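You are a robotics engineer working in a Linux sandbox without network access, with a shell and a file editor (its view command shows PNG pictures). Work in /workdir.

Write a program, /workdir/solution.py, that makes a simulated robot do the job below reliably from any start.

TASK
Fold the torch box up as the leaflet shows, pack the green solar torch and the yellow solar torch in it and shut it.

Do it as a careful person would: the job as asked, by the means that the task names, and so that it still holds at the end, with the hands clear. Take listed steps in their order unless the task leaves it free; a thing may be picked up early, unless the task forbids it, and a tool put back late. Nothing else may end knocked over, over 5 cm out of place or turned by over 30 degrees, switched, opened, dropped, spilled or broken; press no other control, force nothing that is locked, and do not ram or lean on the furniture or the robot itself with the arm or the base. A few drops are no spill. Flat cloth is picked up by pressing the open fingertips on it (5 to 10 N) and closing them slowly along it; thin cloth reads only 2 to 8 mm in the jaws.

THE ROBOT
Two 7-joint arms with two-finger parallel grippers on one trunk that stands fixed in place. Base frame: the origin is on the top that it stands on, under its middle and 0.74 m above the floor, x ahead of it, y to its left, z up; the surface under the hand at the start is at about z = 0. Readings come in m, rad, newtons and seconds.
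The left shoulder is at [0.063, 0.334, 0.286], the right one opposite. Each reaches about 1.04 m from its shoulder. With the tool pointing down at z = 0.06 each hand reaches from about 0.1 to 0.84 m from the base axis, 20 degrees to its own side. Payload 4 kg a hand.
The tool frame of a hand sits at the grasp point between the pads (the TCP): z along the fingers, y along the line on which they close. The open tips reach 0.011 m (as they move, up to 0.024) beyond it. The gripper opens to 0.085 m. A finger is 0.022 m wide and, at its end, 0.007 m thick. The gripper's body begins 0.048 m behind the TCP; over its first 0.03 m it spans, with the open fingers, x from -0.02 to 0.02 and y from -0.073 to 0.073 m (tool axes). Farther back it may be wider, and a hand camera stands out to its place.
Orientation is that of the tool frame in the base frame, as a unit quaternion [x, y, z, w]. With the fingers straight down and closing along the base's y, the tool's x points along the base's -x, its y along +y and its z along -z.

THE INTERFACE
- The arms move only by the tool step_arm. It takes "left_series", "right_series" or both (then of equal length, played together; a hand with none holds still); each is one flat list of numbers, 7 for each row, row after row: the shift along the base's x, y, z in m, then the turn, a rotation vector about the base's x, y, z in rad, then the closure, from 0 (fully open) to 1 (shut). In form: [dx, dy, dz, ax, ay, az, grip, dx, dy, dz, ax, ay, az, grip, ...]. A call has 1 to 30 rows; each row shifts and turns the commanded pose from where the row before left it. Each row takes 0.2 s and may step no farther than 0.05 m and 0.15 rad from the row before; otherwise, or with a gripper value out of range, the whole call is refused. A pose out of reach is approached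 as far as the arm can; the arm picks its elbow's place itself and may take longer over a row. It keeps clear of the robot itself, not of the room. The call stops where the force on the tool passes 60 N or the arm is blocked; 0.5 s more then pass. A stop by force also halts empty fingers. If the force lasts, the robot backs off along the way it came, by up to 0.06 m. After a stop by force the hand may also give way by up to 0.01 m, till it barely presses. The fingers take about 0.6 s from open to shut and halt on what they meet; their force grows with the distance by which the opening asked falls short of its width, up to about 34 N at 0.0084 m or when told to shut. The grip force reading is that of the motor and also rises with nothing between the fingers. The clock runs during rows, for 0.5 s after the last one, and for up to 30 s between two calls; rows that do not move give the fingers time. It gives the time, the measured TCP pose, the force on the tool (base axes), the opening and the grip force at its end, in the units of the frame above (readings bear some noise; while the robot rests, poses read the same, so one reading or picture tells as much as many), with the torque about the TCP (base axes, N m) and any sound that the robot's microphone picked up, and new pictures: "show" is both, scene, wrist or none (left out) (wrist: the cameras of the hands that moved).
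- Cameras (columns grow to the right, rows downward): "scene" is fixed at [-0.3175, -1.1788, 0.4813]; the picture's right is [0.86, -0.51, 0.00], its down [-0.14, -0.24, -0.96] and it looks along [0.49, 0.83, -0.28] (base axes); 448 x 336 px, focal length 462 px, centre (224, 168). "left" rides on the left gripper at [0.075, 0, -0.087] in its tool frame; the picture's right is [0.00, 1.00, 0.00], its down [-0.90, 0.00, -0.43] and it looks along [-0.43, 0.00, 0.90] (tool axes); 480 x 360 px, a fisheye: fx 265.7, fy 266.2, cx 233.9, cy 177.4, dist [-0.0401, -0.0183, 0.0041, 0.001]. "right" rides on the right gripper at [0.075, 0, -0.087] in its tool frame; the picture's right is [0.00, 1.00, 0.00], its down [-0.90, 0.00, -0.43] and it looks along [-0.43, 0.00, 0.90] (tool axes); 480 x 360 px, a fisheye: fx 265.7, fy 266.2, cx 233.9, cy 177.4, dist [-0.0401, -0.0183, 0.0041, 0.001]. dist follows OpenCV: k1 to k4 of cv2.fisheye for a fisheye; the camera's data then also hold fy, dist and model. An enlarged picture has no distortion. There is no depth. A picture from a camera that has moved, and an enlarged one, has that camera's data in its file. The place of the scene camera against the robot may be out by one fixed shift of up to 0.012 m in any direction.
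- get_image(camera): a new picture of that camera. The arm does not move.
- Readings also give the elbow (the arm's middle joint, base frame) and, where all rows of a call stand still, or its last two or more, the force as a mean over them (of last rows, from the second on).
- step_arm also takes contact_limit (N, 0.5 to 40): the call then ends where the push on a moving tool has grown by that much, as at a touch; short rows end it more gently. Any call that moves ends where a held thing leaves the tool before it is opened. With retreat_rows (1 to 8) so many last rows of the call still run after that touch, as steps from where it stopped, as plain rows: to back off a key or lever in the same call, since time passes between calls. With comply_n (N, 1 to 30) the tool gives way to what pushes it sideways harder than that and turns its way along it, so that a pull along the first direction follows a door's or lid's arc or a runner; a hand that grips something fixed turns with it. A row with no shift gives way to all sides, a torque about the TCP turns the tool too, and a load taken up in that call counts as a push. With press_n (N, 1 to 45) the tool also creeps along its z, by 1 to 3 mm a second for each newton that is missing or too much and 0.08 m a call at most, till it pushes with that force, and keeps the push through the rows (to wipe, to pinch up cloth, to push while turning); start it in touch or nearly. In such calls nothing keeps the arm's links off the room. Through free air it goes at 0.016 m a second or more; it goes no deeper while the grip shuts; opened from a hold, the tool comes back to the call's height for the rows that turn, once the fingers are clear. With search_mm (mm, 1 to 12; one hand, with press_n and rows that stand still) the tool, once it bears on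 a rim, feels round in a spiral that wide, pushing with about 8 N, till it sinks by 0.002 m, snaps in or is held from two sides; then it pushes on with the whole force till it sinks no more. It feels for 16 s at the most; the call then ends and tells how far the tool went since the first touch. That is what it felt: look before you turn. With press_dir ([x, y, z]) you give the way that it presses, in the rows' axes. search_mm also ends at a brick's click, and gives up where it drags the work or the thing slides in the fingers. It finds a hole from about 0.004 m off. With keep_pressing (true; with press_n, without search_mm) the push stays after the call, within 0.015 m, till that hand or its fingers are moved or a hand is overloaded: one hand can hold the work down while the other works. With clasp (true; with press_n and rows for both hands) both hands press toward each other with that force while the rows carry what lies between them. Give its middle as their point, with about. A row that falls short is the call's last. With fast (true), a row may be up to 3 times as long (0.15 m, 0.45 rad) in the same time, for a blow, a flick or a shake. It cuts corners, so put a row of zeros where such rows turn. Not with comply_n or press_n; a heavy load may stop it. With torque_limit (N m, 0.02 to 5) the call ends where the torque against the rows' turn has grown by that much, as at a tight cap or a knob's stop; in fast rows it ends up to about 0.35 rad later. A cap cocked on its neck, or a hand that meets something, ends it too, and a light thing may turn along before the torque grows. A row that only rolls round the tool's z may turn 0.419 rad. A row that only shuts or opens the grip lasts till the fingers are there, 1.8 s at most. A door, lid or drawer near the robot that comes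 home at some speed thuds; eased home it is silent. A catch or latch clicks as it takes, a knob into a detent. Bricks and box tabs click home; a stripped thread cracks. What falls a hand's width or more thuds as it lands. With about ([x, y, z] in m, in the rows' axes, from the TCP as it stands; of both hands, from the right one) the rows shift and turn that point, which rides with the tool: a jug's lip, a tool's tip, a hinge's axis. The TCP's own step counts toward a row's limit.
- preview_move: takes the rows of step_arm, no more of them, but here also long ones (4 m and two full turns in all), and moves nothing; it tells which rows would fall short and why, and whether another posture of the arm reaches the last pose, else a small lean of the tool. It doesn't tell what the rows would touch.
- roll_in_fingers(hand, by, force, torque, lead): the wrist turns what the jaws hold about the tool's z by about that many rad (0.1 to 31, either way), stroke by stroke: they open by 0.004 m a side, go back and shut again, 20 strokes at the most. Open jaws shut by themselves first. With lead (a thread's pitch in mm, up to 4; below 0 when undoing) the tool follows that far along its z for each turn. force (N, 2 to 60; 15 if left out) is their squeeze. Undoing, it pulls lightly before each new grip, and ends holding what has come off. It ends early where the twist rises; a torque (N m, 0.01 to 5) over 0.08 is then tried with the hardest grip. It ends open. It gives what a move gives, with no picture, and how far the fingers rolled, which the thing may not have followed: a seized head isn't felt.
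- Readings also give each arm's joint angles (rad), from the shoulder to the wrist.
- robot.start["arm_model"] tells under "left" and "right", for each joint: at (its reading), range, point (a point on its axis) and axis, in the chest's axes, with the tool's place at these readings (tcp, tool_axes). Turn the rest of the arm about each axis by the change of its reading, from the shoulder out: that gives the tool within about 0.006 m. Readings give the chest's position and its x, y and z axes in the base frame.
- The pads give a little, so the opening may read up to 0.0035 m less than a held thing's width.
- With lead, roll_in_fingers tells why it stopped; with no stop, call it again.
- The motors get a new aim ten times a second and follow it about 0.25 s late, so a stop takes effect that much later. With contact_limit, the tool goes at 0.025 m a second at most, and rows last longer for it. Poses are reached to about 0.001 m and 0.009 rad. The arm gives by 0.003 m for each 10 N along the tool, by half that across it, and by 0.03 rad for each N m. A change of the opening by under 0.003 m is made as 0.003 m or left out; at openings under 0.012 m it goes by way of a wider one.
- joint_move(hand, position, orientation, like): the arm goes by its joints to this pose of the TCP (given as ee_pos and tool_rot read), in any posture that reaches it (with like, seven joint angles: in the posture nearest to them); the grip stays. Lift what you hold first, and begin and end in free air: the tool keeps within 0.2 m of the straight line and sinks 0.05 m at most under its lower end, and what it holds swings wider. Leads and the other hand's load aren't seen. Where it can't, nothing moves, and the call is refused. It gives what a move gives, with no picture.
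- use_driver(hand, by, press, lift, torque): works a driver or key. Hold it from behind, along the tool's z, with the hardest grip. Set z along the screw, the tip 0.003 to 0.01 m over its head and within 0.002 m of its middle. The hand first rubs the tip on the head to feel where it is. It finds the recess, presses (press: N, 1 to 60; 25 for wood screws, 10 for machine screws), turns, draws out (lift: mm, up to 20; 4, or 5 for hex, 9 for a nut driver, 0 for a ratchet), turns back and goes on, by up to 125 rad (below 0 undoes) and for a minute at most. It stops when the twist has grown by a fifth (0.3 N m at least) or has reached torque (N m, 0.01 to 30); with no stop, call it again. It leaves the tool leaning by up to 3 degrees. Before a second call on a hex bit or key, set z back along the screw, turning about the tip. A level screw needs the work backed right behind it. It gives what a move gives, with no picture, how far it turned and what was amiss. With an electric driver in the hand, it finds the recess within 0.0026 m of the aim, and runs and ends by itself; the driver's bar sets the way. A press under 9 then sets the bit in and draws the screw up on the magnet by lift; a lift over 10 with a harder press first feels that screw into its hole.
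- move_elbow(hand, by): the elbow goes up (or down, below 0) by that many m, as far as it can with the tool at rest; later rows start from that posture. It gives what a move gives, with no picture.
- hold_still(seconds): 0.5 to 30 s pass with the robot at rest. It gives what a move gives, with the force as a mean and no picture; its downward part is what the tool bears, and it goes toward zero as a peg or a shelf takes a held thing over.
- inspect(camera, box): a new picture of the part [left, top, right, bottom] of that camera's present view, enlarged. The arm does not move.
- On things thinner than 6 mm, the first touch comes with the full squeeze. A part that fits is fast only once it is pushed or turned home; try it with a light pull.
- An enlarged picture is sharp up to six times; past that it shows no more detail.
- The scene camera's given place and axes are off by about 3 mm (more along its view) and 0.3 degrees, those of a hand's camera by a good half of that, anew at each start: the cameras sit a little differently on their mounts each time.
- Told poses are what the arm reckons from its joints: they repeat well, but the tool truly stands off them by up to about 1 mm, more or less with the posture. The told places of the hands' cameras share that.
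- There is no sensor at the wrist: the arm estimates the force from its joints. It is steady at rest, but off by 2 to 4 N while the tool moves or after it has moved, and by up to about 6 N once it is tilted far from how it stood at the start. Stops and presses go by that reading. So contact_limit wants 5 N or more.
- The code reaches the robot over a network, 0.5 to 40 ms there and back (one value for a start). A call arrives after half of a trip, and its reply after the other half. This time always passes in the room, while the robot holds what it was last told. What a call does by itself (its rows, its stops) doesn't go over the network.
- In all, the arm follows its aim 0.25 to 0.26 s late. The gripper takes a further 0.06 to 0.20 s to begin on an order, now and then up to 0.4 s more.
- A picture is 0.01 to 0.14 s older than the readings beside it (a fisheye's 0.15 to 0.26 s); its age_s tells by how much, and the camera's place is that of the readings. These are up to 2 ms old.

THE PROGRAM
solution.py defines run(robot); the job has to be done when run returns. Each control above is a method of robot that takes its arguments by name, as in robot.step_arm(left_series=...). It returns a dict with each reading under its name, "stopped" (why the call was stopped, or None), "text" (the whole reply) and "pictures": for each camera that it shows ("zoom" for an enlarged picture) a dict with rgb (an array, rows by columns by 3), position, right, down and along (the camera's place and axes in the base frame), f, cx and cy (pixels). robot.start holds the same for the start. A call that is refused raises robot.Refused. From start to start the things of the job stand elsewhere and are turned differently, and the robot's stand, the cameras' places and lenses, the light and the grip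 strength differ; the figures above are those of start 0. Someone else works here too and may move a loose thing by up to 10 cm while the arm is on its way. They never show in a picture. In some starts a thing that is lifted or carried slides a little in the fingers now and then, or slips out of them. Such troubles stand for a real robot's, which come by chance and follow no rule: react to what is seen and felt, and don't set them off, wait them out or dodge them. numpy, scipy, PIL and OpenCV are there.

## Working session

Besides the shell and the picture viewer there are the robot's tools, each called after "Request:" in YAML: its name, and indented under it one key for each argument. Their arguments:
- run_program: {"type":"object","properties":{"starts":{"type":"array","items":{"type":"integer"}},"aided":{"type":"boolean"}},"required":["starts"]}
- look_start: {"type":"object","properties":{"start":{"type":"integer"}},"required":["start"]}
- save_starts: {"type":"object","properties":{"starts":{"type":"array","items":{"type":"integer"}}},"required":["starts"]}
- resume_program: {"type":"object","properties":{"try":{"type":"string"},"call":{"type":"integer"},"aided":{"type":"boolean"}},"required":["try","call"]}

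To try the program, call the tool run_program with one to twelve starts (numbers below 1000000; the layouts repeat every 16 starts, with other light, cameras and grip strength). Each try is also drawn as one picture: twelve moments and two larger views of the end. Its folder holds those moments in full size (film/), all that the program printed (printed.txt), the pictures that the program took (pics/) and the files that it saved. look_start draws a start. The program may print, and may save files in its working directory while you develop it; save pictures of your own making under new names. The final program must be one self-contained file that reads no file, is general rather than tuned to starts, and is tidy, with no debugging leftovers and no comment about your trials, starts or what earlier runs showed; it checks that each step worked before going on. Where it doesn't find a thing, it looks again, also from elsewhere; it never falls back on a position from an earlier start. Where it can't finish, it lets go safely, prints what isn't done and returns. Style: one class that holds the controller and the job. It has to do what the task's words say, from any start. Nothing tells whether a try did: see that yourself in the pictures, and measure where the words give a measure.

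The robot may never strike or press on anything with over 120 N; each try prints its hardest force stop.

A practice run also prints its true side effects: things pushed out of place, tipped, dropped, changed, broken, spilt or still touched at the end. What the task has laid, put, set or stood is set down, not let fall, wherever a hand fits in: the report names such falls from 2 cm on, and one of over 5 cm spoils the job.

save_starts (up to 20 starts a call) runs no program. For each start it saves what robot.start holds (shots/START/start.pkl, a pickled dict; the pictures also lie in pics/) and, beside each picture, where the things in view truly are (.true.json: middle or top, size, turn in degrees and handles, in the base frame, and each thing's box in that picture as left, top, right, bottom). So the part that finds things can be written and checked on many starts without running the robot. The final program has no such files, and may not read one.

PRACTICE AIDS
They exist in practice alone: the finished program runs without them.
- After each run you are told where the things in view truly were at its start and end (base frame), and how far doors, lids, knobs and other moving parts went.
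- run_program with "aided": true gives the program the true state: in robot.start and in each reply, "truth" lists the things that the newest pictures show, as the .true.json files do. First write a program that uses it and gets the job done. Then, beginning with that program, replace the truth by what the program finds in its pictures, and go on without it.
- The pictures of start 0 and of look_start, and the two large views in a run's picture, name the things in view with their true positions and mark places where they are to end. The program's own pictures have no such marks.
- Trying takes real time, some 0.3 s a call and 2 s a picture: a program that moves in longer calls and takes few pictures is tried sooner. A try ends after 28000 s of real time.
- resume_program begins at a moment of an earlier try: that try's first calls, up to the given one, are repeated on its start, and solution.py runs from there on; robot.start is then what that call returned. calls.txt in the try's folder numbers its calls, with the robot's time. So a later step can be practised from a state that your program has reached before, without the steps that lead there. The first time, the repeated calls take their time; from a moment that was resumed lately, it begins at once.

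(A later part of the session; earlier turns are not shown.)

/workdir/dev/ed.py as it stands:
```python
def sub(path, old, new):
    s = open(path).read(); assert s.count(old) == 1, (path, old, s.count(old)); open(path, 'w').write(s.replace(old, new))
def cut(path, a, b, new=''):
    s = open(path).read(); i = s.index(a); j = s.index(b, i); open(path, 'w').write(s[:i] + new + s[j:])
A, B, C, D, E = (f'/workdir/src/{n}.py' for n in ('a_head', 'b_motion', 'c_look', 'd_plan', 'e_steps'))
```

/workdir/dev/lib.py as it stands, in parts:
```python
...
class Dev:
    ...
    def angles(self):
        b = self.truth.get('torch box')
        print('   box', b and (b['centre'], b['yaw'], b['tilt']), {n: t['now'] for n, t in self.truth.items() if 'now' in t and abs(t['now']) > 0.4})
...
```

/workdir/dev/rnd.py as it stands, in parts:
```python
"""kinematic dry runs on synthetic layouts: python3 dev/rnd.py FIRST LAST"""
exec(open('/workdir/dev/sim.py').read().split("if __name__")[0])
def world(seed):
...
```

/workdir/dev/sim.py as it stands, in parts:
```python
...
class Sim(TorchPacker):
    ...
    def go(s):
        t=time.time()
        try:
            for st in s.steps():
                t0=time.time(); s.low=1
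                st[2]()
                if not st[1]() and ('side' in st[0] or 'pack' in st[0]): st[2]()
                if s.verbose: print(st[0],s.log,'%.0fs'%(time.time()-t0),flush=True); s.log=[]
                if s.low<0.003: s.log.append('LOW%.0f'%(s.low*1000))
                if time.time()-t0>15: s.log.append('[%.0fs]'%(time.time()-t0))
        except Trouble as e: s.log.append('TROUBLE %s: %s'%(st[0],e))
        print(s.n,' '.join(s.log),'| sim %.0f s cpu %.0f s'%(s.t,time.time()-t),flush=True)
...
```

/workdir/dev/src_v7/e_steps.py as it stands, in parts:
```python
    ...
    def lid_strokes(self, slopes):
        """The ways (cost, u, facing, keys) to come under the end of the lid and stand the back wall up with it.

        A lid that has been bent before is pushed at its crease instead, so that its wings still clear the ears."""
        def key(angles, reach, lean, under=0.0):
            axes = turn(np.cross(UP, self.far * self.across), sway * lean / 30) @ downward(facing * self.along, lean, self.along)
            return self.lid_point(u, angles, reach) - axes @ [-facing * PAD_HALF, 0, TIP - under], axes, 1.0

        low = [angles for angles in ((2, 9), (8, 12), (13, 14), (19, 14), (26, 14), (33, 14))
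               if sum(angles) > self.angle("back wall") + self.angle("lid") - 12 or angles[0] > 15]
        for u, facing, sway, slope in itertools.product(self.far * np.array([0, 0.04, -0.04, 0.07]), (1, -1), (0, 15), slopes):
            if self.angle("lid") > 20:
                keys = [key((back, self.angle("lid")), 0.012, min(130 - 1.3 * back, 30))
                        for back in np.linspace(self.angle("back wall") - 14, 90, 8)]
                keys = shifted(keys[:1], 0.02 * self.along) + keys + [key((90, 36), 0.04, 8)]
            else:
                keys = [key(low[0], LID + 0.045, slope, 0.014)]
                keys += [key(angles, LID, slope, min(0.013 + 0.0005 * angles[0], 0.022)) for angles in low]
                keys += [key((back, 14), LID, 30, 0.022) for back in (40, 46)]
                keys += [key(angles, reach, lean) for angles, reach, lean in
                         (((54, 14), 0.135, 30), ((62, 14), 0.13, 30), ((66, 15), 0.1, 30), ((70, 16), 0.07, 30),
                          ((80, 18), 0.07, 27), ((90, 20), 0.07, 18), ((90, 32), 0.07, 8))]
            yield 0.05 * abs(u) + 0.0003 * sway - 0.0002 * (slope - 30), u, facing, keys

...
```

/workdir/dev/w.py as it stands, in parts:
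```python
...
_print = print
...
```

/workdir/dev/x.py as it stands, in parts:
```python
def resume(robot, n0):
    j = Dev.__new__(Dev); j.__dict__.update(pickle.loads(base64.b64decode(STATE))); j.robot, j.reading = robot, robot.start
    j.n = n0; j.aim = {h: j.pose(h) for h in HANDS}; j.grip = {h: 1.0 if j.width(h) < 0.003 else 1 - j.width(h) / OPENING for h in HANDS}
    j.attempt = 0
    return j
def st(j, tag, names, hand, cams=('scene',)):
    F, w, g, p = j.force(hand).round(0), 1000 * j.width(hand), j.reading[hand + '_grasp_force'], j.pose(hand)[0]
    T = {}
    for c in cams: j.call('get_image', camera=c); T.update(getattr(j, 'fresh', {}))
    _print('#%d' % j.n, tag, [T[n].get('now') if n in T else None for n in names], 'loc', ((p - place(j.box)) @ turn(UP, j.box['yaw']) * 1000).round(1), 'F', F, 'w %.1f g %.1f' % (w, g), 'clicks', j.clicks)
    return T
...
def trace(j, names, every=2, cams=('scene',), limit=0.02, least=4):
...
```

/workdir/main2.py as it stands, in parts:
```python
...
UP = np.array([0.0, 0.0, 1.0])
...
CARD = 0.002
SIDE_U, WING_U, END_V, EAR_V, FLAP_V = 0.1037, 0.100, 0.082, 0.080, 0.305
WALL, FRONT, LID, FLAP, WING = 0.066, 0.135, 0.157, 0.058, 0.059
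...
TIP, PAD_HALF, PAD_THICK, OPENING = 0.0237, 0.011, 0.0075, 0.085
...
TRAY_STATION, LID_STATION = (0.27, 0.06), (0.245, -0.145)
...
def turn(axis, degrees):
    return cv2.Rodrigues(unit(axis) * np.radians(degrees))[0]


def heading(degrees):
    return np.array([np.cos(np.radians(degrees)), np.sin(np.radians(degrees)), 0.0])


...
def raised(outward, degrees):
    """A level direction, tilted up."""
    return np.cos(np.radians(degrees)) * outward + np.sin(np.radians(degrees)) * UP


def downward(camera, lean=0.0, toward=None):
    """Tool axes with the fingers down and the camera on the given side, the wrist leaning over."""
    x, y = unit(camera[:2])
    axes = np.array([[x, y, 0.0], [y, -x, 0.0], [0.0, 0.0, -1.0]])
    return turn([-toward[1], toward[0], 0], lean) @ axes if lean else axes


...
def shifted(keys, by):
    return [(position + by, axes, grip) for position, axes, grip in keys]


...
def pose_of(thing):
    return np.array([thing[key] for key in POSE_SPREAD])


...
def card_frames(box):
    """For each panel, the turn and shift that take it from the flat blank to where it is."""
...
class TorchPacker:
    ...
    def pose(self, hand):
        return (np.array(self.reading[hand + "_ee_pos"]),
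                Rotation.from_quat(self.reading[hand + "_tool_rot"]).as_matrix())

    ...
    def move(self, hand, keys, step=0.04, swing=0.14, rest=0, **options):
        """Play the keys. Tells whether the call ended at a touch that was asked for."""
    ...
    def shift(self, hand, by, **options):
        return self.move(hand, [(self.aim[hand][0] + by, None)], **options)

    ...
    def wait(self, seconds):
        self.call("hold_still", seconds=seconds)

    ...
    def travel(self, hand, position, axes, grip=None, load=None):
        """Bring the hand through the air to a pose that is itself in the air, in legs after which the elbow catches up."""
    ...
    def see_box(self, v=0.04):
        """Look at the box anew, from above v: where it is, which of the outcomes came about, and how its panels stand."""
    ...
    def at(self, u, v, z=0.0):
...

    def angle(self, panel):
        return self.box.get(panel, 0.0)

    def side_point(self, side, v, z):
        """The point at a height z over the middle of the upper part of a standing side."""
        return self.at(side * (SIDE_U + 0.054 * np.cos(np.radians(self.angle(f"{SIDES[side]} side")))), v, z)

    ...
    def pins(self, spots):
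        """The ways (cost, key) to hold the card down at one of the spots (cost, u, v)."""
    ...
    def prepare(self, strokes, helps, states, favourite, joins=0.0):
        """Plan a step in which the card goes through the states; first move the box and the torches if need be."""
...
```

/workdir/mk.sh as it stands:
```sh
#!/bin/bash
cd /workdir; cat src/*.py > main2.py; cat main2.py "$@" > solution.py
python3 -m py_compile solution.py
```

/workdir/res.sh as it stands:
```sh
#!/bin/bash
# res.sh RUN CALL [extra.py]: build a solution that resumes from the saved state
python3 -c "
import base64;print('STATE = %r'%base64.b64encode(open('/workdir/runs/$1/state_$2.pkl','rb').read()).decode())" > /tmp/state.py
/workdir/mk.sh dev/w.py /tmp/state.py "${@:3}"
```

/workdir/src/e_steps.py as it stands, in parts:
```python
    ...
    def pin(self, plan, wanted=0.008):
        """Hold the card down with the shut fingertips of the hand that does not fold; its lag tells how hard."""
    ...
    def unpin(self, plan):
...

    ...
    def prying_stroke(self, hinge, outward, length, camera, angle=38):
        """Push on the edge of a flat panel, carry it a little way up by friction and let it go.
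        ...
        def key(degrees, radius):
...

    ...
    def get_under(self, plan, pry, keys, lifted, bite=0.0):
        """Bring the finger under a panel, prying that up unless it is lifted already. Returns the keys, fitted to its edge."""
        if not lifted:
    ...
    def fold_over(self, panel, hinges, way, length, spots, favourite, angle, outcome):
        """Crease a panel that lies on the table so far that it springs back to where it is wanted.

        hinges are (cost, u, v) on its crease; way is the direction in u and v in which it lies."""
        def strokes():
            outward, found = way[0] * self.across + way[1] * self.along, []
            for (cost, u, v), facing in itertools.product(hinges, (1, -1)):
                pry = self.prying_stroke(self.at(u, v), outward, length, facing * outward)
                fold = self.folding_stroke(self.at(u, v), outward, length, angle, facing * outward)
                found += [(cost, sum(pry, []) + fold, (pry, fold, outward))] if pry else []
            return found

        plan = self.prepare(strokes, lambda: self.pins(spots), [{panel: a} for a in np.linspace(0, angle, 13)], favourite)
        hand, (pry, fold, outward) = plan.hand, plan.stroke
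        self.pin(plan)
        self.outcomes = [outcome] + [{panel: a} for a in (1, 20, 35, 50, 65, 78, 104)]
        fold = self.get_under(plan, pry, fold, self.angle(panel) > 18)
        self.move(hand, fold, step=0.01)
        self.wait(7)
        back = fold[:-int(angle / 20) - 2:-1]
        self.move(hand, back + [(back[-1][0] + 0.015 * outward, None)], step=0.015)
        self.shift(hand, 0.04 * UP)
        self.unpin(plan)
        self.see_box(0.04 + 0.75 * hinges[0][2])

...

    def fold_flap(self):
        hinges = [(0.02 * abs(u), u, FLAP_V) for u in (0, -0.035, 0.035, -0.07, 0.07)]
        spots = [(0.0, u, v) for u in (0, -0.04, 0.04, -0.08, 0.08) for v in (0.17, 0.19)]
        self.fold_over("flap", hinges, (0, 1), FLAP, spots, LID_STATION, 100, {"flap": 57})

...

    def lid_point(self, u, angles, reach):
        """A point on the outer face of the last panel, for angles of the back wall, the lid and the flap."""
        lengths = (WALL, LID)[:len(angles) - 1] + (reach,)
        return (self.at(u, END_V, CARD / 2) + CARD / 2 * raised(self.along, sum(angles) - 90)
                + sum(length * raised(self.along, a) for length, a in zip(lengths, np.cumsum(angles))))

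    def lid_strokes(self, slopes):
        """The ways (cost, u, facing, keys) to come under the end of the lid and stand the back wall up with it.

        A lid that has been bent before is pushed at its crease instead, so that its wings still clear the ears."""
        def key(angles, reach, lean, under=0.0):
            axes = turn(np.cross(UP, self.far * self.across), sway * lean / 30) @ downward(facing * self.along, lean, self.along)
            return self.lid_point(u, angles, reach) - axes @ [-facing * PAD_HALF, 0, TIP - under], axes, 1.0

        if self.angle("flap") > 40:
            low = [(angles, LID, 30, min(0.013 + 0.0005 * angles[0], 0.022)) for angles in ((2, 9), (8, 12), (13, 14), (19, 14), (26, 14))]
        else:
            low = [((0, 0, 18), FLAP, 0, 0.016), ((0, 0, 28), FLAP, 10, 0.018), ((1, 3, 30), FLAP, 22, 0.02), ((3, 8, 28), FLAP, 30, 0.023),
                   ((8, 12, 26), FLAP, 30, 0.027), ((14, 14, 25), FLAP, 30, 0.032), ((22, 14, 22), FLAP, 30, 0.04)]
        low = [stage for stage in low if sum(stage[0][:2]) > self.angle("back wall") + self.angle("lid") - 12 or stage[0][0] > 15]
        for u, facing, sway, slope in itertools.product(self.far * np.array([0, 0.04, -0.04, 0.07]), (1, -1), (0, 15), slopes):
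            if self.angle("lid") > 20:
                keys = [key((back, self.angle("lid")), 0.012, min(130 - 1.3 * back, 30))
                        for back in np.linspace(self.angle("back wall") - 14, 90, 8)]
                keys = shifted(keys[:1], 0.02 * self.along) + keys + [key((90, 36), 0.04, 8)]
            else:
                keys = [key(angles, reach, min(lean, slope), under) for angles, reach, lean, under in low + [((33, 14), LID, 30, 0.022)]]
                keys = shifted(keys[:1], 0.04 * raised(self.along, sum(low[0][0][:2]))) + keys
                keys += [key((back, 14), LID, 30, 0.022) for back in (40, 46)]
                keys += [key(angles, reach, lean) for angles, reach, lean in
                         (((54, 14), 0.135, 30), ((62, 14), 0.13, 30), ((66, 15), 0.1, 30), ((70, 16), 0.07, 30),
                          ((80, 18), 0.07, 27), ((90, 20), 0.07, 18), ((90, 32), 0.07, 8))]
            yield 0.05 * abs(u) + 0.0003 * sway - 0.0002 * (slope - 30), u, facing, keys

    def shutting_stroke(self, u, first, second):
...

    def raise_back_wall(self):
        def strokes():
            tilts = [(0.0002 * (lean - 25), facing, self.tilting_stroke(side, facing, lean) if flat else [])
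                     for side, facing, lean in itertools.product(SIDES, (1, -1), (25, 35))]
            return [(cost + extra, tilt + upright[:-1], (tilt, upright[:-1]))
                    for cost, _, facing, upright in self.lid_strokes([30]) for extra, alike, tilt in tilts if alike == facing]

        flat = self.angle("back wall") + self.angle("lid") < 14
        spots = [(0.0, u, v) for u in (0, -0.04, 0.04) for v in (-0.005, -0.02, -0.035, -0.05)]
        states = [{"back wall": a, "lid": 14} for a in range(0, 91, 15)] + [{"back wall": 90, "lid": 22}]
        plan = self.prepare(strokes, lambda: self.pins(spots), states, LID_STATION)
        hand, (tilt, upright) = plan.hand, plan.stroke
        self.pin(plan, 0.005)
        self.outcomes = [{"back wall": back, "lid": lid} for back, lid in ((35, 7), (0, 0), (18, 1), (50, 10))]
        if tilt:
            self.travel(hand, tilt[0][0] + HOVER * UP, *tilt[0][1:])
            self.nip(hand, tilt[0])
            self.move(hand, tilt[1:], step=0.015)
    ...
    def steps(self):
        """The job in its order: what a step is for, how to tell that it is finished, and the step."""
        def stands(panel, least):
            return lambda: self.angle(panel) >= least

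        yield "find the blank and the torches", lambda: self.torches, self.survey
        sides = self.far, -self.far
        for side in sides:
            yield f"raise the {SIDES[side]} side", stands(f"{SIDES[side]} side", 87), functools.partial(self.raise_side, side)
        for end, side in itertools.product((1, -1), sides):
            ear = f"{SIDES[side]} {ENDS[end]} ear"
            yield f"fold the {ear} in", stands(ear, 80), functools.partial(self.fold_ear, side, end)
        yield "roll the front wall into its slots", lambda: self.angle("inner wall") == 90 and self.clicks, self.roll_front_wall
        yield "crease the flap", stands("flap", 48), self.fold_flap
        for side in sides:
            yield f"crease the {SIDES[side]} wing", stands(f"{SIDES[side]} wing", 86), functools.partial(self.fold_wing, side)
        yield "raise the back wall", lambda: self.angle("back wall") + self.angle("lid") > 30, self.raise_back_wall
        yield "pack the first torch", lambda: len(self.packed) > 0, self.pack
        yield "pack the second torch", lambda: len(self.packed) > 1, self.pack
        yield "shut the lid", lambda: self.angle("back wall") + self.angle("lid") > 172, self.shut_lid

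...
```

```bash
cd /workdir; cp /tmp/e_old.py src/e_steps.py; cat > /tmp/p.py <<'E'
from ed import *
cut(E, '''        low = [angles for angles in ((2, 9)''', '''            yield 0.05 * abs(u) + 0.0003 * sway''', '''        if self.angle("flap") > 40:
            low = [((back, lid), LID, 30, min(0.013 + 0.0005 * back, 0.022))
                   for back, lid in ((2, 9), (8, 12), (13, 14), (19, 14), (26, 14), (33, 14), (40, 14), (46, 14))]
        else:
            low = [((0, 0, 18), FLAP, 0, 0.016), ((0, 0, 28), FLAP, 10, 0.018), ((1, 3, 30), FLAP, 22, 0.02),
                   *(((back, lid, 24), FLAP, 30, 0.023) for back, lid in ((4, 8), (9, 11), (15, 13), (22, 14))),
                   ((32, 14, 22), 0.034, 30, 0), ((41, 14, 21), 0.02, 30, 0), ((48, 14, 20), 0, 30, 0)]
        low = [stage for stage in low if sum(stage[0][:2]) > self.angle("back wall") + self.angle("lid") - 12 or stage[0][0] > 15]
        for u, facing, sway, slope in itertools.product(self.far * np.array([0, 0.04, -0.04, 0.07]), (1, -1), (0, 15), slopes):
            if self.angle("lid") > 20:
                keys = [key((back, self.angle("lid")), 0.012, min(130 - 1.3 * back, 30))
                        for back in np.linspace(self.angle("back wall") - 14, 90, 8)]
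                keys = shifted(keys[:1], 0.02 * self.along) + keys + [key((90, 36), 0.04, 8)]
            else:
                keys = [key(angles, reach, min(lean, slope) if angles[0] < 35 else lean, under) for angles, reach, lean, under in low]
                keys = shifted(keys[:1], 0.045 * raised(self.along, sum(low[0][0][:2]))) + keys
                keys += [key(angles, reach, lean) for angles, reach, lean in
                         (((54, 14), 0.135, 30), ((62, 14), 0.13, 30), ((66, 15), 0.1, 30), ((70, 16), 0.07, 30),
                          ((80, 18), 0.07, 27), ((90, 20), 0.07, 18), ((90, 32), 0.07, 8))]
''')
E
PYTHONPATH=dev python3 /tmp/p.py
./res.sh 093_start190 386 dev/x.py /tmp/e.py
```

```text
(no output)
```

Request:
resume_program:
  try: "runs/093_start190"
  call: 386
  aided: true

```text
start 190: the program ran to its end; ended at 1004 s after 109 calls; force stops 0; side effects: none; picture: runs/097_start190/film.png
truly, at the start (base frame, m): torch box middle [0.096, -0.156, 0.001], turned 0.0 degrees; green solar torch middle [0.235, 0.358, 0.024], turned -76.0 degrees; torch box inside top [0.096, -0.155, 0.002], turned 0.0 degrees; yellow solar torch middle [0.267, -0.432, 0.024], turned -123.0 degrees; box leaflet middle [0.475, -0.033, 0.133], turned -98.0 degrees; torch box right back ear middle [0.233, -0.048, 0.001], turned to 0.0 degrees (shut 90.0, open 0.0); torch box right front ear middle [0.232, -0.266, 0.001], turned to -0.0 degrees (shut 90.0, open 0.0)
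truly, at the end (base frame, m): torch box middle [0.185, -0.025, 0.001], turned -12.0 degrees; green solar torch middle [0.501, 0.419, 0.024], turned 45.0 degrees; torch box inside top [0.185, -0.024, 0.002], turned -12.0 degrees; yellow solar torch middle [0.32, -0.44, 0.024], turned -45.0 degrees; mirror cone middle [0.313, 0.7, 0.009], turned -90.0 degrees; torch box wall top middle [0.168, -0.103, 0.067], turned to 86.6 degrees (shut 90.0, open 0.0); torch box lid flap middle [0.239, 0.226, 0.165], turned to 16.5 degrees (shut 90.0, open 0.0); solar lid middle [0.183, 0.7, 0.005], turned -90.0 degrees; torch box right back ear middle [0.275, 0.039, 0.034], turned to 87.1 degrees (shut 90.0, open 0.0); torch box right side middle [0.287, -0.047, 0.034], turned to 89.1 degrees (shut 90.0, open 0.0); torch box lid middle [0.226, 0.166, 0.077], turned to 37.9 degrees (shut 90.0, open 0.0); lantern globe middle [0.313, 0.82, 0.03], turned -90.0 degrees; torch box right lid wing middle [0.35, 0.142, 0.08], turned to 0.4 degrees (shut 90.0, open 0.0); torch box inner wall middle [0.169, -0.101, 0.035], turned to 92.7 degrees (shut 90.0, open 0.0); torch box left back ear middle [0.129, 0.07, 0.034], turned to 87.0 degrees (shut 90.0, open 0.0); torch box back wall middle [0.209, 0.087, 0.009], turned to 13.1 degrees (shut 90.0, open 0.0)
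truly, parts that move: torch box right back ear turns from 90 (shut) to 0 (open) degrees: 0 at the start, 0 to 87.1 on the way, 87.1 at the end; torch box right front ear turns from 90 (shut) to 0 (open) degrees: -0 at the start, -0 to 89.7 on the way, 89.6 at the end; torch box wall top turns from 90 (shut) to 0 (open) degrees: 86.7 at the start, 86.6 to 86.7 on the way, 86.6 at the end; torch box right side turns from 90 (shut) to 0 (open) degrees: 89.1 at the start, 89 to 89.1 on the way, 89.1 at the end; torch box inner wall turns from 90 (shut) to 0 (open) degrees: 92.7 at the start, 92.7 to 92.7 on the way, 92.7 at the end; torch box left back ear turns from 90 (shut) to 0 (open) degrees: 84.2 at the start, 84.2 to 87.1 on the way, 87 at the end; torch box left side turns from 90 (shut) to 0 (open) degrees: 89.1 at the start, 89 to 89.1 on the way, 89.1 at the end; torch box back wall turns from 90 (shut) to 0 (open) degrees: 0.1 at the start, -0.2 to 49.6 on the way, 13.1 at the end
left camera 1.0 [  0.185  -0.026 -12.232]
#432 k0 [0.1, -0.1, 15.4] loc [ 69.4 418.2  25.3] F [ 2. -2.  1.] w 0.0 g 29.7 clicks 2
#435 k1 [0.1, -0.1, 15.4] loc [ 69.3 373.7  25.3] F [ 1. -0.  0.] w 0.0 g 29.3 clicks 2
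#438 k2 [0.1, -0.1, 25.5] loc [ 70.  371.3  32.1] F [1. 3. 1.] w 0.0 g 26.9 clicks 2
#441 k3 [0.3, 3.7, 30.2] loc [ 69.5 366.   44. ] F [ 1.  0. -0.] w 0.0 g 27.0 clicks 2
#444 k4 [5.6, 6.1, 23.1] loc [ 69.6 360.4  66.8] F [-0. -0. -2.] w 0.0 g 27.0 clicks 2
#447 k5 [10.6, 9.4, 22.4] loc [ 69.2 348.8 100.1] F [ 1. -1. -1.] w 0.0 g 27.1 clicks 2
#450 k6 [15.1, 13.2, 22.6] loc [ 69.3 332.  132. ] F [ 1.  0. -2.] w 0.0 g 30.2 clicks 2
#453 k7 [22.0, 14.1, 23.0] loc [ 69.1 311.4 162.9] F [ 1.  1. -2.] w 0.0 g 26.6 clicks 2
#456 k8 [31.5, 14.7, 21.5] loc [ 68.9 283.2 195.2] F [ 2. -1. -2.] w 0.0 g 29.7 clicks 2
#459 k9 [41.9, 12.7, 20.0] loc [ 69.3 250.8 207. ] F [0. 0. 0.] w 0.0 g 29.5 clicks 2
#462 k10 [49.6, 11.4, 17.1] loc [ 68.9 223.9 203.5] F [ 1.  1. -1.] w 0.0 g 29.6 clicks 2
#465 k11 [21.9, 57.4, 17.0] loc [ 69.5 194.9 194.8] F [0. 0. 1.] w 0.0 g 26.6 clicks 2
#468 k12 [24.3, 64.5, 17.0] loc [ 69.1 168.  199.8] F [ 1.  1. -0.] w 0.0 g 27.2 clicks 2
#471 k13 [24.8, 72.6, 16.6] loc [ 69.4 148.  174.8] F [1. 0. 1.] w 0.0 g 27.7 clicks 2
#474 k14 [29.0, 77.7, 16.5] loc [ 69.2 133.1 147.7] F [1. 0. 1.] w 0.0 g 26.1 clicks 2
#477 k15 [38.9, 79.1, 16.5] loc [ 69.2 105.9 152. ] F [ 0.  0. -0.] w 0.0 g 27.5 clicks 2
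#480 k16 [43.7, 85.9, 16.5] loc [ 69.5  78.4 152. ] F [-0.  2.  0.] w 0.0 g 27.2 clicks 2
#495 end [13.1, 37.9, 16.5] loc [-20.  657.5 220.5] F [ 1. -2.  1.] w 0.0 g 29.4 clicks 2
{'x': np.float64(0.18412168541326598), 'y': np.float64(-0.02592407521718843), 'yaw': np.float64(-12.28446500538912), 'right side': np.float64(88.74125129298804), 'right front ear': np.float64(86.21730094211341), 'right back ear': np.float64(85.39860436150272), 'left side': np.float64(89.26663889854643), 'left front ear': np.float64(86.24326862008368), 'left back ear': np.float64(85.53260978787706), 'front wall': np.float64(90.31386038132749), 'wall top': 90.0, 'inner wall': 90.0, 'back wall': np.float64(24.27637801202583), 'lid': np.float64(7.452675205747327), 'flap': np.float64(20.15030369369814)}
```

```bash
cd /workdir; cp /tmp/e_old.py src/e_steps.py; cat > /tmp/p.py <<'E'
from ed import *
cut(E, '''    def lid_strokes(self, slopes):''', '''        low = [angles for angles in ((2, 9)''', '''    def behind_lid(self, u, facing, sway, angles, reach, lean, under=0.0):
        """The key that puts the leaning finger to a point behind the lid, its tip so far under that point."""
        axes = turn(np.cross(UP, self.far * self.across), sway * lean / 30) @ downward(facing * self.along, lean, self.along)
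        return self.lid_point(u, angles, reach) - axes @ [-facing * PAD_HALF, 0, TIP - under], axes, 1.0

    def lid_strokes(self, slopes):
        """The ways (cost, u, facing, keys) to come under the end of the lid and stand the back wall up with it.

        A lid that has been bent before is pushed at its crease instead, so that its wings still clear the ears."""
        def key(*stage):
            return self.behind_lid(u, facing, sway, *stage)

''')
E
PYTHONPATH=dev python3 /tmp/p.py
cat > /tmp/e.py <<'E'
def crease_back_wall(self):
    def strokes():
        found = []
        for u, facing, sway in itertools.product(self.far * np.array([0, 0.035, -0.035, 0.065]), (1, -1), (0, 15)):
            pry = self.prying_stroke(self.at(u, FLAP_V), self.along, FLAP, facing * self.along)
            keys = [self.behind_lid(u, facing, sway, *stage) for stage in stages]
            found += [(0.05 * abs(u) + 0.0003 * sway, sum(pry, []) + keys, (pry, keys))] if pry else []
        return found
    stages = [((0, 0, 14), FLAP + 0.012, 0, 0.014), ((0, 0, 18), FLAP, 0, 0.016), ((0, 0, 28), FLAP, 10, 0.018), ((1, 3, 30), FLAP, 22, 0.02)]
    stages += [((back, lid, 24), FLAP, 30, 0.023) for back, lid in ((4, 8), (9, 11), (15, 13), (22, 14))]
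    stages += [((back, 14, 20), 0.034, 30) for back in (32, 42, 52, 62, 72, 82, 90)] + [((90, 20, 20), 0.034, 30)]
    spots = [(0.0, u, v) for u in (0, -0.04, 0.04) for v in (-0.005, -0.02, -0.035, -0.05)]
    states = [{"back wall": a, "lid": 14, "flap": 20} for a in range(0, 91, 15)] + [{"back wall": 90, "lid": 22, "flap": 20}]
    plan = self.prepare(strokes, lambda: self.pins(spots), states, LID_STATION)
    hand, (pry, upright) = plan.hand, plan.stroke
    _print(hand, 'camera', (upright[0][1][:, 0] @ self.along).round(2), pose_of(self.box), plan.room)
    self.pin(plan)
    self.outcomes = [{"back wall": back, "lid": lid, "flap": 18} for back, lid in ((25, 5), (0, 0), (12, 1), (40, 8))]
    keys = self.get_under(plan, pry, upright, self.angle("flap") > 14)
    self.move(hand, keys[:7], step=0.012, swing=0.1)
    trace(self, ['back wall', 'lid', 'flap'], 1, ('scene', hand), least=3)
    self.move(hand, keys[7:], step=0.012, swing=0.1)
    del self.move
    self.move(hand, keys[:-10:-1], step=0.025)
    self.shift(hand, 0.05 * self.along)
    self.unpin(plan)
    self.see_box()
def run(robot):
    j = resume(robot, 386)
    crease_back_wall(j)
    st(j, 'end', ['back wall', 'lid', 'flap'], 'left', ('scene', 'left', 'right')); _print({k: round(j.box[k]) for k in ('back wall', 'lid', 'flap')})
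E
./res.sh 093_start190 386 dev/x.py /tmp/e.py
```

```text
(no output)
```

Request:
resume_program:
  try: "runs/093_start190"
  call: 386
  aided: true

```text
start 190: the program ran to its end; ended at 998 s after 86 calls; force stops 0; side effects: none; picture: runs/098_start190/film.png
truly, at the start (base frame, m): torch box middle [0.096, -0.156, 0.001], turned 0.0 degrees; green solar torch middle [0.235, 0.358, 0.024], turned -76.0 degrees; torch box inside top [0.096, -0.155, 0.002], turned 0.0 degrees; yellow solar torch middle [0.267, -0.432, 0.024], turned -123.0 degrees; box leaflet middle [0.475, -0.033, 0.133], turned -98.0 degrees; torch box right back ear middle [0.233, -0.048, 0.001], turned to 0.0 degrees (shut 90.0, open 0.0); torch box right front ear middle [0.232, -0.266, 0.001], turned to -0.0 degrees (shut 90.0, open 0.0)
truly, at the end (base frame, m): torch box middle [0.185, -0.025, 0.001], turned -12.0 degrees; green solar torch middle [0.501, 0.419, 0.024], turned 45.0 degrees; torch box inside top [0.185, -0.024, 0.002], turned -12.0 degrees; yellow solar torch middle [0.32, -0.44, 0.024], turned -45.0 degrees; mirror cone middle [0.313, 0.7, 0.009], turned -90.0 degrees; torch box wall top middle [0.169, -0.104, 0.067], turned to 86.7 degrees (shut 90.0, open 0.0); solar lid middle [0.183, 0.7, 0.005], turned -90.0 degrees; torch box right back ear middle [0.275, 0.038, 0.034], turned to 88.2 degrees (shut 90.0, open 0.0); torch box right side middle [0.287, -0.047, 0.034], turned to 89.1 degrees (shut 90.0, open 0.0); lantern globe middle [0.313, 0.82, 0.03], turned -90.0 degrees; torch box inner wall middle [0.169, -0.101, 0.035], turned to 92.7 degrees (shut 90.0, open 0.0); torch box lid middle [0.228, 0.18, 0.069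], turned to 3.7 degrees (shut 90.0, open 0.0); torch box left back ear middle [0.129, 0.069, 0.034], turned to 88.1 degrees (shut 90.0, open 0.0); torch box back wall middle [0.208, 0.084, 0.016], turned to 26.2 degrees (shut 90.0, open 0.0); torch box right lid wing middle [0.352, 0.157, 0.072], turned to 0.4 degrees (shut 90.0, open 0.0); torch box left side middle [0.083, -0.004, 0.034], turned to 89.1 degrees (shut 90.0, open 0.0)
truly, parts that move: torch box right back ear turns from 90 (shut) to 0 (open) degrees: 0 at the start, 0 to 90 on the way, 88.2 at the end; torch box right front ear turns from 90 (shut) to 0 (open) degrees: -0 at the start, -0 to 89.6 on the way, 89.6 at the end; torch box wall top turns from 90 (shut) to 0 (open) degrees: 86.7 at the start, 86.7 to 86.7 on the way, 86.7 at the end; torch box right side turns from 90 (shut) to 0 (open) degrees: 89.1 at the start, 89 to 89.1 on the way, 89.1 at the end; torch box inner wall turns from 90 (shut) to 0 (open) degrees: 92.7 at the start, 92.7 to 92.7 on the way, 92.7 at the end; torch box left back ear turns from 90 (shut) to 0 (open) degrees: 84.2 at the start, 84.2 to 90 on the way, 88.1 at the end; torch box left side turns from 90 (shut) to 0 (open) degrees: 89.1 at the start, 89 to 89.1 on the way, 89.1 at the end; torch box back wall turns from 90 (shut) to 0 (open) degrees: 0.1 at the start, -0.3 to 90.4 on the way, 26.2 at the end
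left camera 1.0 [  0.186  -0.026 -12.049] 0.0265106931130719
#433 k0 [21.9, 14.1, 23.5] loc [ 64.8 311.4 163. ] F [ 1. -1. -0.] w 0.0 g 26.5 clicks 2
#436 k1 [31.5, 14.3, 21.9] loc [ 64.9 283.6 194. ] F [ 1.  1. -2.] w 0.0 g 29.3 clicks 2
#439 k2 [42.1, 13.6, 21.1] loc [ 65.2 250.3 222.8] F [ 0.  1. -2.] w 0.0 g 27.2 clicks 2
#442 k3 [53.1, 12.5, 20.7] loc [ 64.8 211.9 245.4] F [ 2. -1. -1.] w 0.0 g 27.0 clicks 2
#445 k4 [63.6, 11.6, 20.4] loc [ 64.9 171.1 261.1] F [-0.  0. -1.] w 0.0 g 27.3 clicks 2
#448 k5 [74.5, 10.7, 20.1] loc [ 64.5 126.8 269.1] F [ 0.  0. -1.] w 0.0 g 29.0 clicks 2
#451 k6 [85.3, 9.8, 19.7] loc [ 64.6  82.8 268.3] F [2. 1. 0.] w 0.0 g 29.8 clicks 2
#454 k7 [90.4, 13.5, 19.4] loc [ 64.7  48.2 263.5] F [ 0. -0. -1.] w 0.0 g 27.0 clicks 2
#457 k8 [90.4, 19.7, 19.4] loc [ 64.9  29.6 256. ] F [-0.  0.  1.] w 0.0 g 26.9 clicks 2
#472 end [26.2, 3.7, None] loc [-17.6 657.2 220.4] F [ 1. -0.  2.] w 0.0 g 30.3 clicks 2
{'back wall': 25, 'lid': 5, 'flap': 16}
```

```bash
cd /workdir; cat > /tmp/p.py <<'E'
from ed import *
s=open(E).read()
# move lid_point / behind_lid in front of the flap
a=s.index('    def lid_point('); b=s.index('    def lid_strokes(')
helpers=s[a:b]; s=s[:a]+s[b:]
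new='''    def floor_pins(self):
        return self.pins([(0.0, u, v) for u in (0, -0.04, 0.04) for v in (-0.005, -0.02, -0.035, -0.05)])

    def raise_back_wall(self):
        """Pry the flap up a little, come under it and stand the back wall up with it.

        The fingertip stays on the flap, since it would catch in the crease."""
        def strokes():
            found = []
            for u, facing, sway in itertools.product(self.far * np.array([0, 0.035, -0.035, 0.065]), (1, -1), (0, 15)):
                pry = [] if lifted else self.prying_stroke(self.at(u, FLAP_V), self.along, FLAP, facing * self.along)
                keys = [self.behind_lid(u, facing, sway, *stage) for stage in stages[3 * lifted:]]
                keys = shifted(keys[:1], (0.03 if lifted else 0.012) * self.along) + keys
                if pry is not None:
                    found.append((0.05 * abs(u) + 0.0003 * sway, sum(pry, []) + keys, (pry, keys)))
            return found

        stages = [((0, 0, 18), FLAP, 0, 0.016), ((0, 0, 28), FLAP, 10, 0.018), ((1, 3, 30), FLAP, 22, 0.02)]
        stages += [((back, lid, 24), FLAP, 30, 0.023) for back, lid in ((2, 5), (4, 8), (9, 11), (15, 13), (22, 14))]
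        stages += [((back, 13, 20), 0.034, 30) for back in range(32, 93, 10)]
        states = [{"back wall": a, "lid": 14, "flap": 20} for a in range(0, 91, 15)]
        lifted = self.slope() > 8
        plan = self.prepare(strokes, self.floor_pins, states, LID_STATION)
        self.pin(plan)
        self.outcomes = [{"back wall": back, "lid": lid, "flap": flap} for back, lid, flap in ((26, 4, 16), (0, 0, 1), (11, 2, 16))]
        keys = self.get_under(plan, *plan.stroke, lifted)
        self.move(plan.hand, keys, step=0.012, swing=0.1, rest=3)
        self.move(plan.hand, keys[:-11:-1], step=0.025)
        self.shift(plan.hand, 0.04 * self.along)
        self.unpin(plan)
        self.see_box(0.12)

    def lay_lid_back(self):
        """Press the lid down on the table, which backs it while its flap and wings are creased."""
        def strokes():
            frames = [card_frames({**self.box, **state})["lid"] for state in states]
            options = [[(origin + axes @ [u, v, CARD / 2] + TIP * UP, downward(heading(self.box["yaw"] + camera)), 1.0)
                        for axes, origin in frames] for u in (0, -0.05, 0.05) for v in (0.23, 0.27) for camera in range(0, 360, 90)]
            return [(0.0, keys, keys) for keys in options]

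        states = [{name: part * self.angle(name) for name in ("back wall", "lid")} for part in np.linspace(1.2, 0, 7)]
        plan = self.prepare(strokes, self.floor_pins, states, LID_STATION)
        hand, keys = plan.hand, plan.stroke
        self.pin(plan, 0.005)
        self.travel(hand, keys[0][0] + 0.02 * UP, *keys[0][1:])
        self.outcomes = [{"back wall": back, "lid": 0} for back in (2, 12, 25)]
        self.move(hand, keys, step=0.01)
        self.wait(7)
        self.move(hand, keys[::-1], step=0.02)
        self.unpin(plan)
        self.see_box(0.12)

'''
i=s.index('    def fold_flap(')
s=s[:i]+helpers+new+s[i:]
open(E,'w').write(s)
sub(E,'''    def raise_back_wall(self):
        def strokes():
            tilts''','''    def raise_lid(self):
        """Stand the back wall up again, so that the lid stays off the table."""
        def strokes():
            tilts''')
sub(E,'''        flat = self.angle("back wall") + self.angle("lid") < 14
        spots = [(0.0, u, v) for u in (0, -0.04, 0.04) for v in (-0.005, -0.02, -0.035, -0.05)]
''','''        flat = self.slope() < 14
''')
sub(E,'''        plan = self.prepare(strokes, lambda: self.pins(spots), states, LID_STATION)
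        hand, (tilt, upright)''','''        plan = self.prepare(strokes, self.floor_pins, states, LID_STATION)
        hand, (tilt, upright)''')
sub(E,'''self.angle("back wall") + self.angle("lid") - 12''','''self.slope() - 12''')
sub(E,'''        yield "crease the flap"''','''        yield "raise the back wall", lambda: self.slope() > 18, self.raise_back_wall
        yield "lay the lid back", lambda: self.slope() < 12, self.lay_lid_back
        yield "crease the flap"''')
sub(E,'''yield "raise the back wall", lambda: self.angle("back wall") + self.angle("lid") > 30, self.raise_back_wall''','''yield "raise the lid", lambda: self.slope() > 30, self.raise_lid''')
sub(E,'''lambda: self.angle("back wall") + self.angle("lid") > 172''','''lambda: self.slope() > 172''')
sub(E,'''self.angle(panel) > 18)''','''self.angle(panel) > 11 + 4 * self.attempt)''')
sub(D,'''    def side_point(''','''    def slope(self):
        """How far the lid has come round from lying flat."""
        return self.angle("back wall") + self.angle("lid")

    def side_point(''')
sub('/workdir/dev/sim.py','for st in s.steps():','for st in list(s.steps())[1:]:')
E
PYTHONPATH=dev python3 /tmp/p.py; echo 'FROM = "raise the back wall"' > /tmp/e.py; ./res.sh 093_start190 386 /tmp/e.py
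```

```text
(no output)
```

Request:
resume_program:
  try: "runs/093_start190"
  call: 386
  aided: true

```text
start 190: the program ran to its end; ended at 2089 s after 559 calls; force stops 0; side effects: none; picture: runs/099_start190/film.png
truly, at the start (base frame, m): torch box middle [0.096, -0.156, 0.001], turned 0.0 degrees; green solar torch middle [0.235, 0.358, 0.024], turned -76.0 degrees; torch box inside top [0.096, -0.155, 0.002], turned 0.0 degrees; yellow solar torch middle [0.267, -0.432, 0.024], turned -123.0 degrees; box leaflet middle [0.475, -0.033, 0.133], turned -98.0 degrees; torch box right back ear middle [0.233, -0.048, 0.001], turned to 0.0 degrees (shut 90.0, open 0.0); torch box right front ear middle [0.232, -0.266, 0.001], turned to -0.0 degrees (shut 90.0, open 0.0)
truly, at the end (base frame, m): green solar torch middle [0.501, 0.419, 0.024], turned 45.0 degrees; yellow solar torch middle [0.32, -0.44, 0.024], turned -45.0 degrees; mirror cone middle [0.313, 0.7, 0.009], turned -90.0 degrees; solar lid middle [0.183, 0.7, 0.005], turned -90.0 degrees; lantern globe middle [0.313, 0.82, 0.03], turned -90.0 degrees; lantern foot middle [0.263, 0.96, 0.02], turned -90.0 degrees; torch box front wall middle [0.229, -0.226, 0.034], turned to 89.6 degrees (shut 90.0, open 0.0); torch box inner wall middle [0.229, -0.221, 0.035], turned to 92.8 degrees (shut 90.0, open 0.0)
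truly, parts that move: torch box right back ear turns from 90 (shut) to 0 (open) degrees: 0 at the start, 0 to 90 on the way, 87.8 at the end; torch box right front ear turns from 90 (shut) to 0 (open) degrees: -0 at the start, -0 to 89.6 on the way, 89.6 at the end; torch box wall top turns from 90 (shut) to 0 (open) degrees: 86.7 at the start, 86.6 to 86.7 on the way, 86.6 at the end; torch box right side turns from 90 (shut) to 0 (open) degrees: 89.1 at the start, 89.1 to 89.3 on the way, 89.1 at the end; torch box inner wall turns from 90 (shut) to 0 (open) degrees: 92.7 at the start, 92.7 to 92.8 on the way, 92.8 at the end; torch box left back ear turns from 90 (shut) to 0 (open) degrees: 84.2 at the start, 84.2 to 90 on the way, 87.6 at the end; torch box left side turns from 90 (shut) to 0 (open) degrees: 89.1 at the start, 89 to 89.3 on the way, 89.2 at the end; torch box back wall turns from 90 (shut) to 0 (open) degrees: 0.1 at the start, -0.2 to 90.4 on the way, 0.5 at the end
While trying to raise the lid: something is in the way of the left hand.
While trying to raise the lid: something is in the way of the left hand.
While trying to raise the lid: something is in the way of the left hand.
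While trying to raise the lid: something is in the way of the left hand.
While trying to raise the lid: something is in the way of the left hand.
While trying to raise the lid: something is in the way of the left hand.
Not done: the robot could not raise the lid, and the steps after that are left.
```

```bash
cd /workdir; cat runs/099_start190/log.txt | cut -c1-200
```

```text
  #407 see1 (0.185,-0.055,-12.2) err(-0.5,-0.0,-0.2) tilt 0 wt=90/87 iw=90/93 rs=89/89 rbe=85/86 ls=89/89 lbe=86/84 ag 0.975 st 0.000 F3
   [433] pry 1.3/-1.8 2.6 4.1 4.5
  #447 see1 (0.185,-0.055,-12.1) err(-1.1,0.3,-0.1) tilt 0 bw=23/25 lid=4/0 flap=13/17 rbe=85/88 lbe=86/88 ag 0.988 st 0.000 F18
386-447 raise the back wall: l17 tries 1 t=992
  #475 see1 (0.186,-0.055,-12.1) err(-0.3,0.0,-0.1) tilt 0 fw=90/90 bw=1/0 lid=-1/0 flap=16/None rfe=86/90 ag 0.979 st 0.000 F11
447-475 lay the lid back: l30 tries 1 t=1048
  #503 see1 (0.185,-0.055,-12.1) err(-1.2,0.5,-0.1) tilt 0 bw=-1/0 lid=1/0 flap=55/57 ag 0.980 st 0.000 F18
475-503 crease the flap: l30 tries 1 t=1114
  #527 see1 (0.231,-0.116,12.1) err(0.4,-0.2,0.1) tilt 0 lfe=86/90 ag 0.977 st 0.000 F3
  #539 see1 (0.231,-0.115,12.0) err(0.7,-0.5,0.0) tilt 0 ag 0.977 st 0.000 F2
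   [569] pry 1.7/-1.8 1.8 2.3 3.8 4.2
  #585 see1 (0.231,-0.114,12.1) err(0.8,-0.2,0.1) tilt 0 lid=3/0 rw=93/93 ag 0.982 st 0.000 F17
503-585 crease the right wing: l30 tries 1 t=1291
  #597 see1 (0.230,-0.146,0.3) err(-0.1,-1.3,0.3) tilt 0 ag 0.978 st 0.000 F3
   [618] pry 2.0/-2.0 2.4 3.3 4.8
  #636 see1 (0.230,-0.146,0.2) err(0.1,-0.6,0.2) tilt 0 lw=93/94 ag 0.981 st 0.000 F21
585-636 crease the left wing: r24 tries 1 t=1402
   [661] stop: stopped in row 4 (left hand): the force on the tool changed by as much as was asked; the commanded pose now li
!! While trying to raise the lid: something is in the way of the left hand.
  #679 see1 (0.229,-0.146,0.5) err(-0.2,-0.6,-0.5) tilt 0 lid=0/None flap=52/None rw=91/None ag 0.982 st 0.000 F21
  #694 torches [array([  0.502,   0.418, 135.   ]), array([ 0.319, -0.44 , 46.6  ])] []
   [718] stop: stopped in row 4 (left hand): the force on the tool changed by as much as was asked; the commanded pose now li
!! While trying to raise the lid: something is in the way of the left hand.
  #732 see1 (0.229,-0.146,0.5) err(-0.3,-0.5,-0.5) tilt 0 flap=50/None rw=91/90 ag 0.982 st 0.000 F13
  #746 torches [array([  0.5  ,   0.419, 135.   ]), array([ 0.32, -0.44, 45.  ])] []
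   [770] stop: stopped in row 4 (left hand): the force on the tool changed by as much as was asked; the commanded pose now li
!! While trying to raise the lid: something is in the way of the left hand.
  #787 see1 (0.228,-0.145,0.5) err(-0.8,-0.3,-0.5) tilt 0 ag 0.982 st 0.000 F14
  #802 torches [array([  0.5 ,   0.42, 135.4 ]), array([ 0.32, -0.44, 44.8 ])] []
   [825] stop: stopped in row 4 (left hand): the force on the tool changed by as much as was asked; the commanded pose now li
!! While trying to raise the lid: something is in the way of the left hand.
  #839 see1 (0.228,-0.145,0.6) err(-0.8,-0.0,-0.4) tilt 0 lid=2/None flap=47/None ag 0.982 st 0.000 F14
  #855 torches [array([  0.499,   0.42 , 135.   ]), array([ 0.32, -0.44, 44.8 ])] []
   [880] stop: stopped in row 4 (left hand): the force on the tool changed by as much as was asked; the commanded pose now li
!! While trying to raise the lid: something is in the way of the left hand.
  #895 see1 (0.227,-0.145,0.8) err(-0.5,-0.9,-0.2) tilt 0 lid=0/None ag 0.980 st 0.000 F16
  #909 torches [array([  0.501,   0.42 , 135.4  ]), array([ 0.32 , -0.441, 44.6  ])] []
   [934] stop: stopped in row 4 (left hand): the force on the tool changed by as much as was asked; the commanded pose now li
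!! While trying to raise the lid: something is in the way of the left hand.
636-934 raise the lid: l19 tries 6 t=2069
!! Not done: the robot could not raise the lid, and the steps after that are left.
```

```bash
cd /workdir; sed -n 636,664p runs/099_start190/calls.txt | tr '\n' ';'; head -3 runs/099_start190/calls.txt; wc -l runs/099_start190/calls.txt; cat > /tmp/e.py <<'E'
def run(robot):
    j = resume(robot, 636)
    names = ['back wall', 'lid', 'flap', 'left wing', 'right wing']
    move = j.move
    def m(hand, keys, **k):
        r = move(hand, keys, **k)
        if j.pose(hand)[0][2] < 0.2 and hand == 'left':
            T = st(j, 'mv%d %s' % (len(keys), r), names, hand, ('scene', hand))
        return r
    j.move = m
    try: j.raise_lid()
    except Trouble as t: _print(t)
E
./res.sh 099_start190 636 dev/x.py /tmp/e.py
```

```text
636 1402.0 s get_image;637 1406.9 s step_arm;638 1410.2 s step_arm;639 1413.0 s step_arm;640 1415.0 s step_arm;641 1416.6 s step_arm;642 1417.5 s step_arm;643 1419.0 s step_arm;644 1419.9 s step_arm;645 1420.0 s get_image;646 1424.9 s step_arm;647 1426.0 s step_arm;648 1426.7 s step_arm;649 1428.7 s step_arm;650 1430.7 s step_arm;651 1431.7 s step_arm;652 1432.4 s step_arm;653 1435.7 s step_arm;654 1438.2 s step_arm;655 1442.0 s step_arm;656 1447.5 s hold_still;657 1450.2 s step_arm;658 1451.5 s step_arm;659 1452.7 s step_arm;660 1454.7 s step_arm;661 1459.9 s step_arm;662 1461.2 s step_arm;663 1462.5 s step_arm;664 1464.1 s step_arm;1 1.2 s step_arm
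2 2.2 s step_arm
3 10.3 s joint_move
945 runs/099_start190/calls.txt
```

Request:
resume_program:
  try: "runs/099_start190"
  call: 636
  aided: true

```text
start 190: the program ran to its end; ended at 1504 s after 79 calls; force stops 0; side effects: none; picture: runs/100_start190/film.png
truly, at the start (base frame, m): torch box middle [0.096, -0.156, 0.001], turned 0.0 degrees; green solar torch middle [0.235, 0.358, 0.024], turned -76.0 degrees; torch box inside top [0.096, -0.155, 0.002], turned 0.0 degrees; yellow solar torch middle [0.267, -0.432, 0.024], turned -123.0 degrees; box leaflet middle [0.475, -0.033, 0.133], turned -98.0 degrees; torch box right back ear middle [0.233, -0.048, 0.001], turned to 0.0 degrees (shut 90.0, open 0.0); torch box right front ear middle [0.232, -0.266, 0.001], turned to -0.0 degrees (shut 90.0, open 0.0)
truly, at the end (base frame, m): torch box middle [0.229, -0.145, 0.001], turned 1.0 degrees; green solar torch middle [0.501, 0.419, 0.024], turned 45.0 degrees; torch box inside top [0.229, -0.144, 0.002], turned 1.0 degrees; yellow solar torch middle [0.32, -0.44, 0.024], turned -45.0 degrees; mirror cone middle [0.313, 0.7, 0.009], turned -90.0 degrees; torch box wall top middle [0.23, -0.226, 0.067], turned to 86.5 degrees (shut 90.0, open 0.0); solar lid middle [0.183, 0.7, 0.005], turned -90.0 degrees; torch box right back ear middle [0.303, -0.064, 0.034], turned to 87.9 degrees (shut 90.0, open 0.0); torch box right side middle [0.333, -0.144, 0.034], turned to 89.1 degrees (shut 90.0, open 0.0); lantern globe middle [0.313, 0.82, 0.03], turned -90.0 degrees; torch box inner wall middle [0.23, -0.223, 0.035], turned to 92.8 degrees (shut 90.0, open 0.0); torch box left back ear middle [0.154, -0.065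, 0.034], turned to 87.7 degrees (shut 90.0, open 0.0); torch box left side middle [0.126, -0.146, 0.034], turned to 89.2 degrees (shut 90.0, open 0.0); box leaflet middle [0.475, -0.033, 0.133], turned -98.0 degrees; torch box back wall middle [0.228, -0.03, 0.001], turned to 0.4 degrees (shut 90.0, open 0.0); torch box right lid wing middle [0.327, 0.086, 0.027], turned to 90.0 degrees (shut 90.0, open 0.0)
truly, parts that move: torch box right back ear turns from 90 (shut) to 0 (open) degrees: 0 at the start, 0 to 90 on the way, 87.9 at the end; torch box right front ear turns from 90 (shut) to 0 (open) degrees: -0 at the start, -0 to 89.6 on the way, 89.6 at the end; torch box wall top turns from 90 (shut) to 0 (open) degrees: 86.7 at the start, 86.5 to 86.7 on the way, 86.5 at the end; torch box right side turns from 90 (shut) to 0 (open) degrees: 89.1 at the start, 89.1 to 89.3 on the way, 89.1 at the end; torch box inner wall turns from 90 (shut) to 0 (open) degrees: 92.7 at the start, 92.7 to 92.8 on the way, 92.8 at the end; torch box left back ear turns from 90 (shut) to 0 (open) degrees: 84.2 at the start, 84.2 to 90 on the way, 87.7 at the end; torch box left side turns from 90 (shut) to 0 (open) degrees: 89.1 at the start, 89 to 89.3 on the way, 89.2 at the end; torch box back wall turns from 90 (shut) to 0 (open) degrees: 0.1 at the start, -0.2 to 90.4 on the way, 0.4 at the end
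#651 mv7 False [0.0, -0.0, None, 93.8, 93.1] loc [ 86.4 545.4 180.4] F [ 1.  0. -1.] w 38.1 g 0.0 clicks 2
#654 mv6 False [0.0, -0.0, 56.7, 93.8, 93.1] loc [ 94.7 324.7 139.9] F [1. 0. 1.] w 38.1 g 0.0 clicks 2
#657 mv2 False [0.0, -0.0, 56.7, None, 93.1] loc [ 97.8 251.7 126.8] F [ 0. -0. -0.] w 38.1 g 0.1 clicks 2
#660 mv1 False [0.0, -0.0, 56.7, None, 93.1] loc [ 97.9 251.9 127. ] F [ 0. -0. -0.] w 38.1 g 0.1 clicks 2
#663 mv1 False [0.0, -0.1, 56.7, None, 93.1] loc [ 97.7 252.1  56.7] F [1. 0. 1.] w 38.1 g 0.1 clicks 2
#666 mv3 False [0.3, -0.2, 56.7, None, 90.6] loc [ 98.4 252.   57.2] F [3. 0. 1.] w 2.0 g 30.2 clicks 2
#669 mv8 False [52.0, 0.2, 56.7, None, 90.4] loc [ 97.1 143.6 169.5] F [-2.  0. -1.] w 2.0 g 30.6 clicks 2
#673 mv6 False [19.8, -0.1, 56.7, None, 90.0] loc [ 98.3 223.9 111.2] F [1. 1. 1.] w 2.0 g 30.6 clicks 2
#676 mv1 False [0.5, -0.5, 56.5, None, 90.0] loc [ 98.3 223.9 110.2] F [ 1. -0.  1.] w 25.8 g 0.1 clicks 2
#679 mv1 False [0.5, -0.5, 56.5, None, 90.0] loc [ 98.3 223.5 160.8] F [ 1. -0. -0.] w 25.8 g 0.1 clicks 2
#682 mv7 False [0.5, -0.5, 56.5, 93.7, 90.0] loc [ 39.8 361.  170.3] F [ 1. -1.  1.] w 0.0 g 30.0 clicks 2
#685 mv1 False [0.5, -0.6, 56.5, 93.7, 90.0] loc [ 39.9 361.1  43.2] F [ 1. -0.  2.] w 0.0 g 29.4 clicks 2
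#690 mv15 False [0.4, -0.5, None, 93.7, 90.0] loc [ 42.7  76.9 151.5] F [1. 2. 1.] w 0.0 g 29.5 clicks 2
#694 mv11 False [0.4, -0.5, 65.7, 93.7, 90.0] loc [ 38.5 287.6 103. ] F [-0. -1.  2.] w 0.0 g 29.8 clicks 2
#697 mv1 False [0.4, -0.5, 65.7, 93.7, 90.0] loc [ 38.5 337.7 102.6] F [ 0. -2.  0.] w 0.0 g 29.6 clicks 2
#701 mv5 False [0.4, -0.5, 65.7, None, 90.0] loc [ 51.6 480.7 153.8] F [ 1. -2. -1.] w 0.0 g 28.7 clicks 2
```

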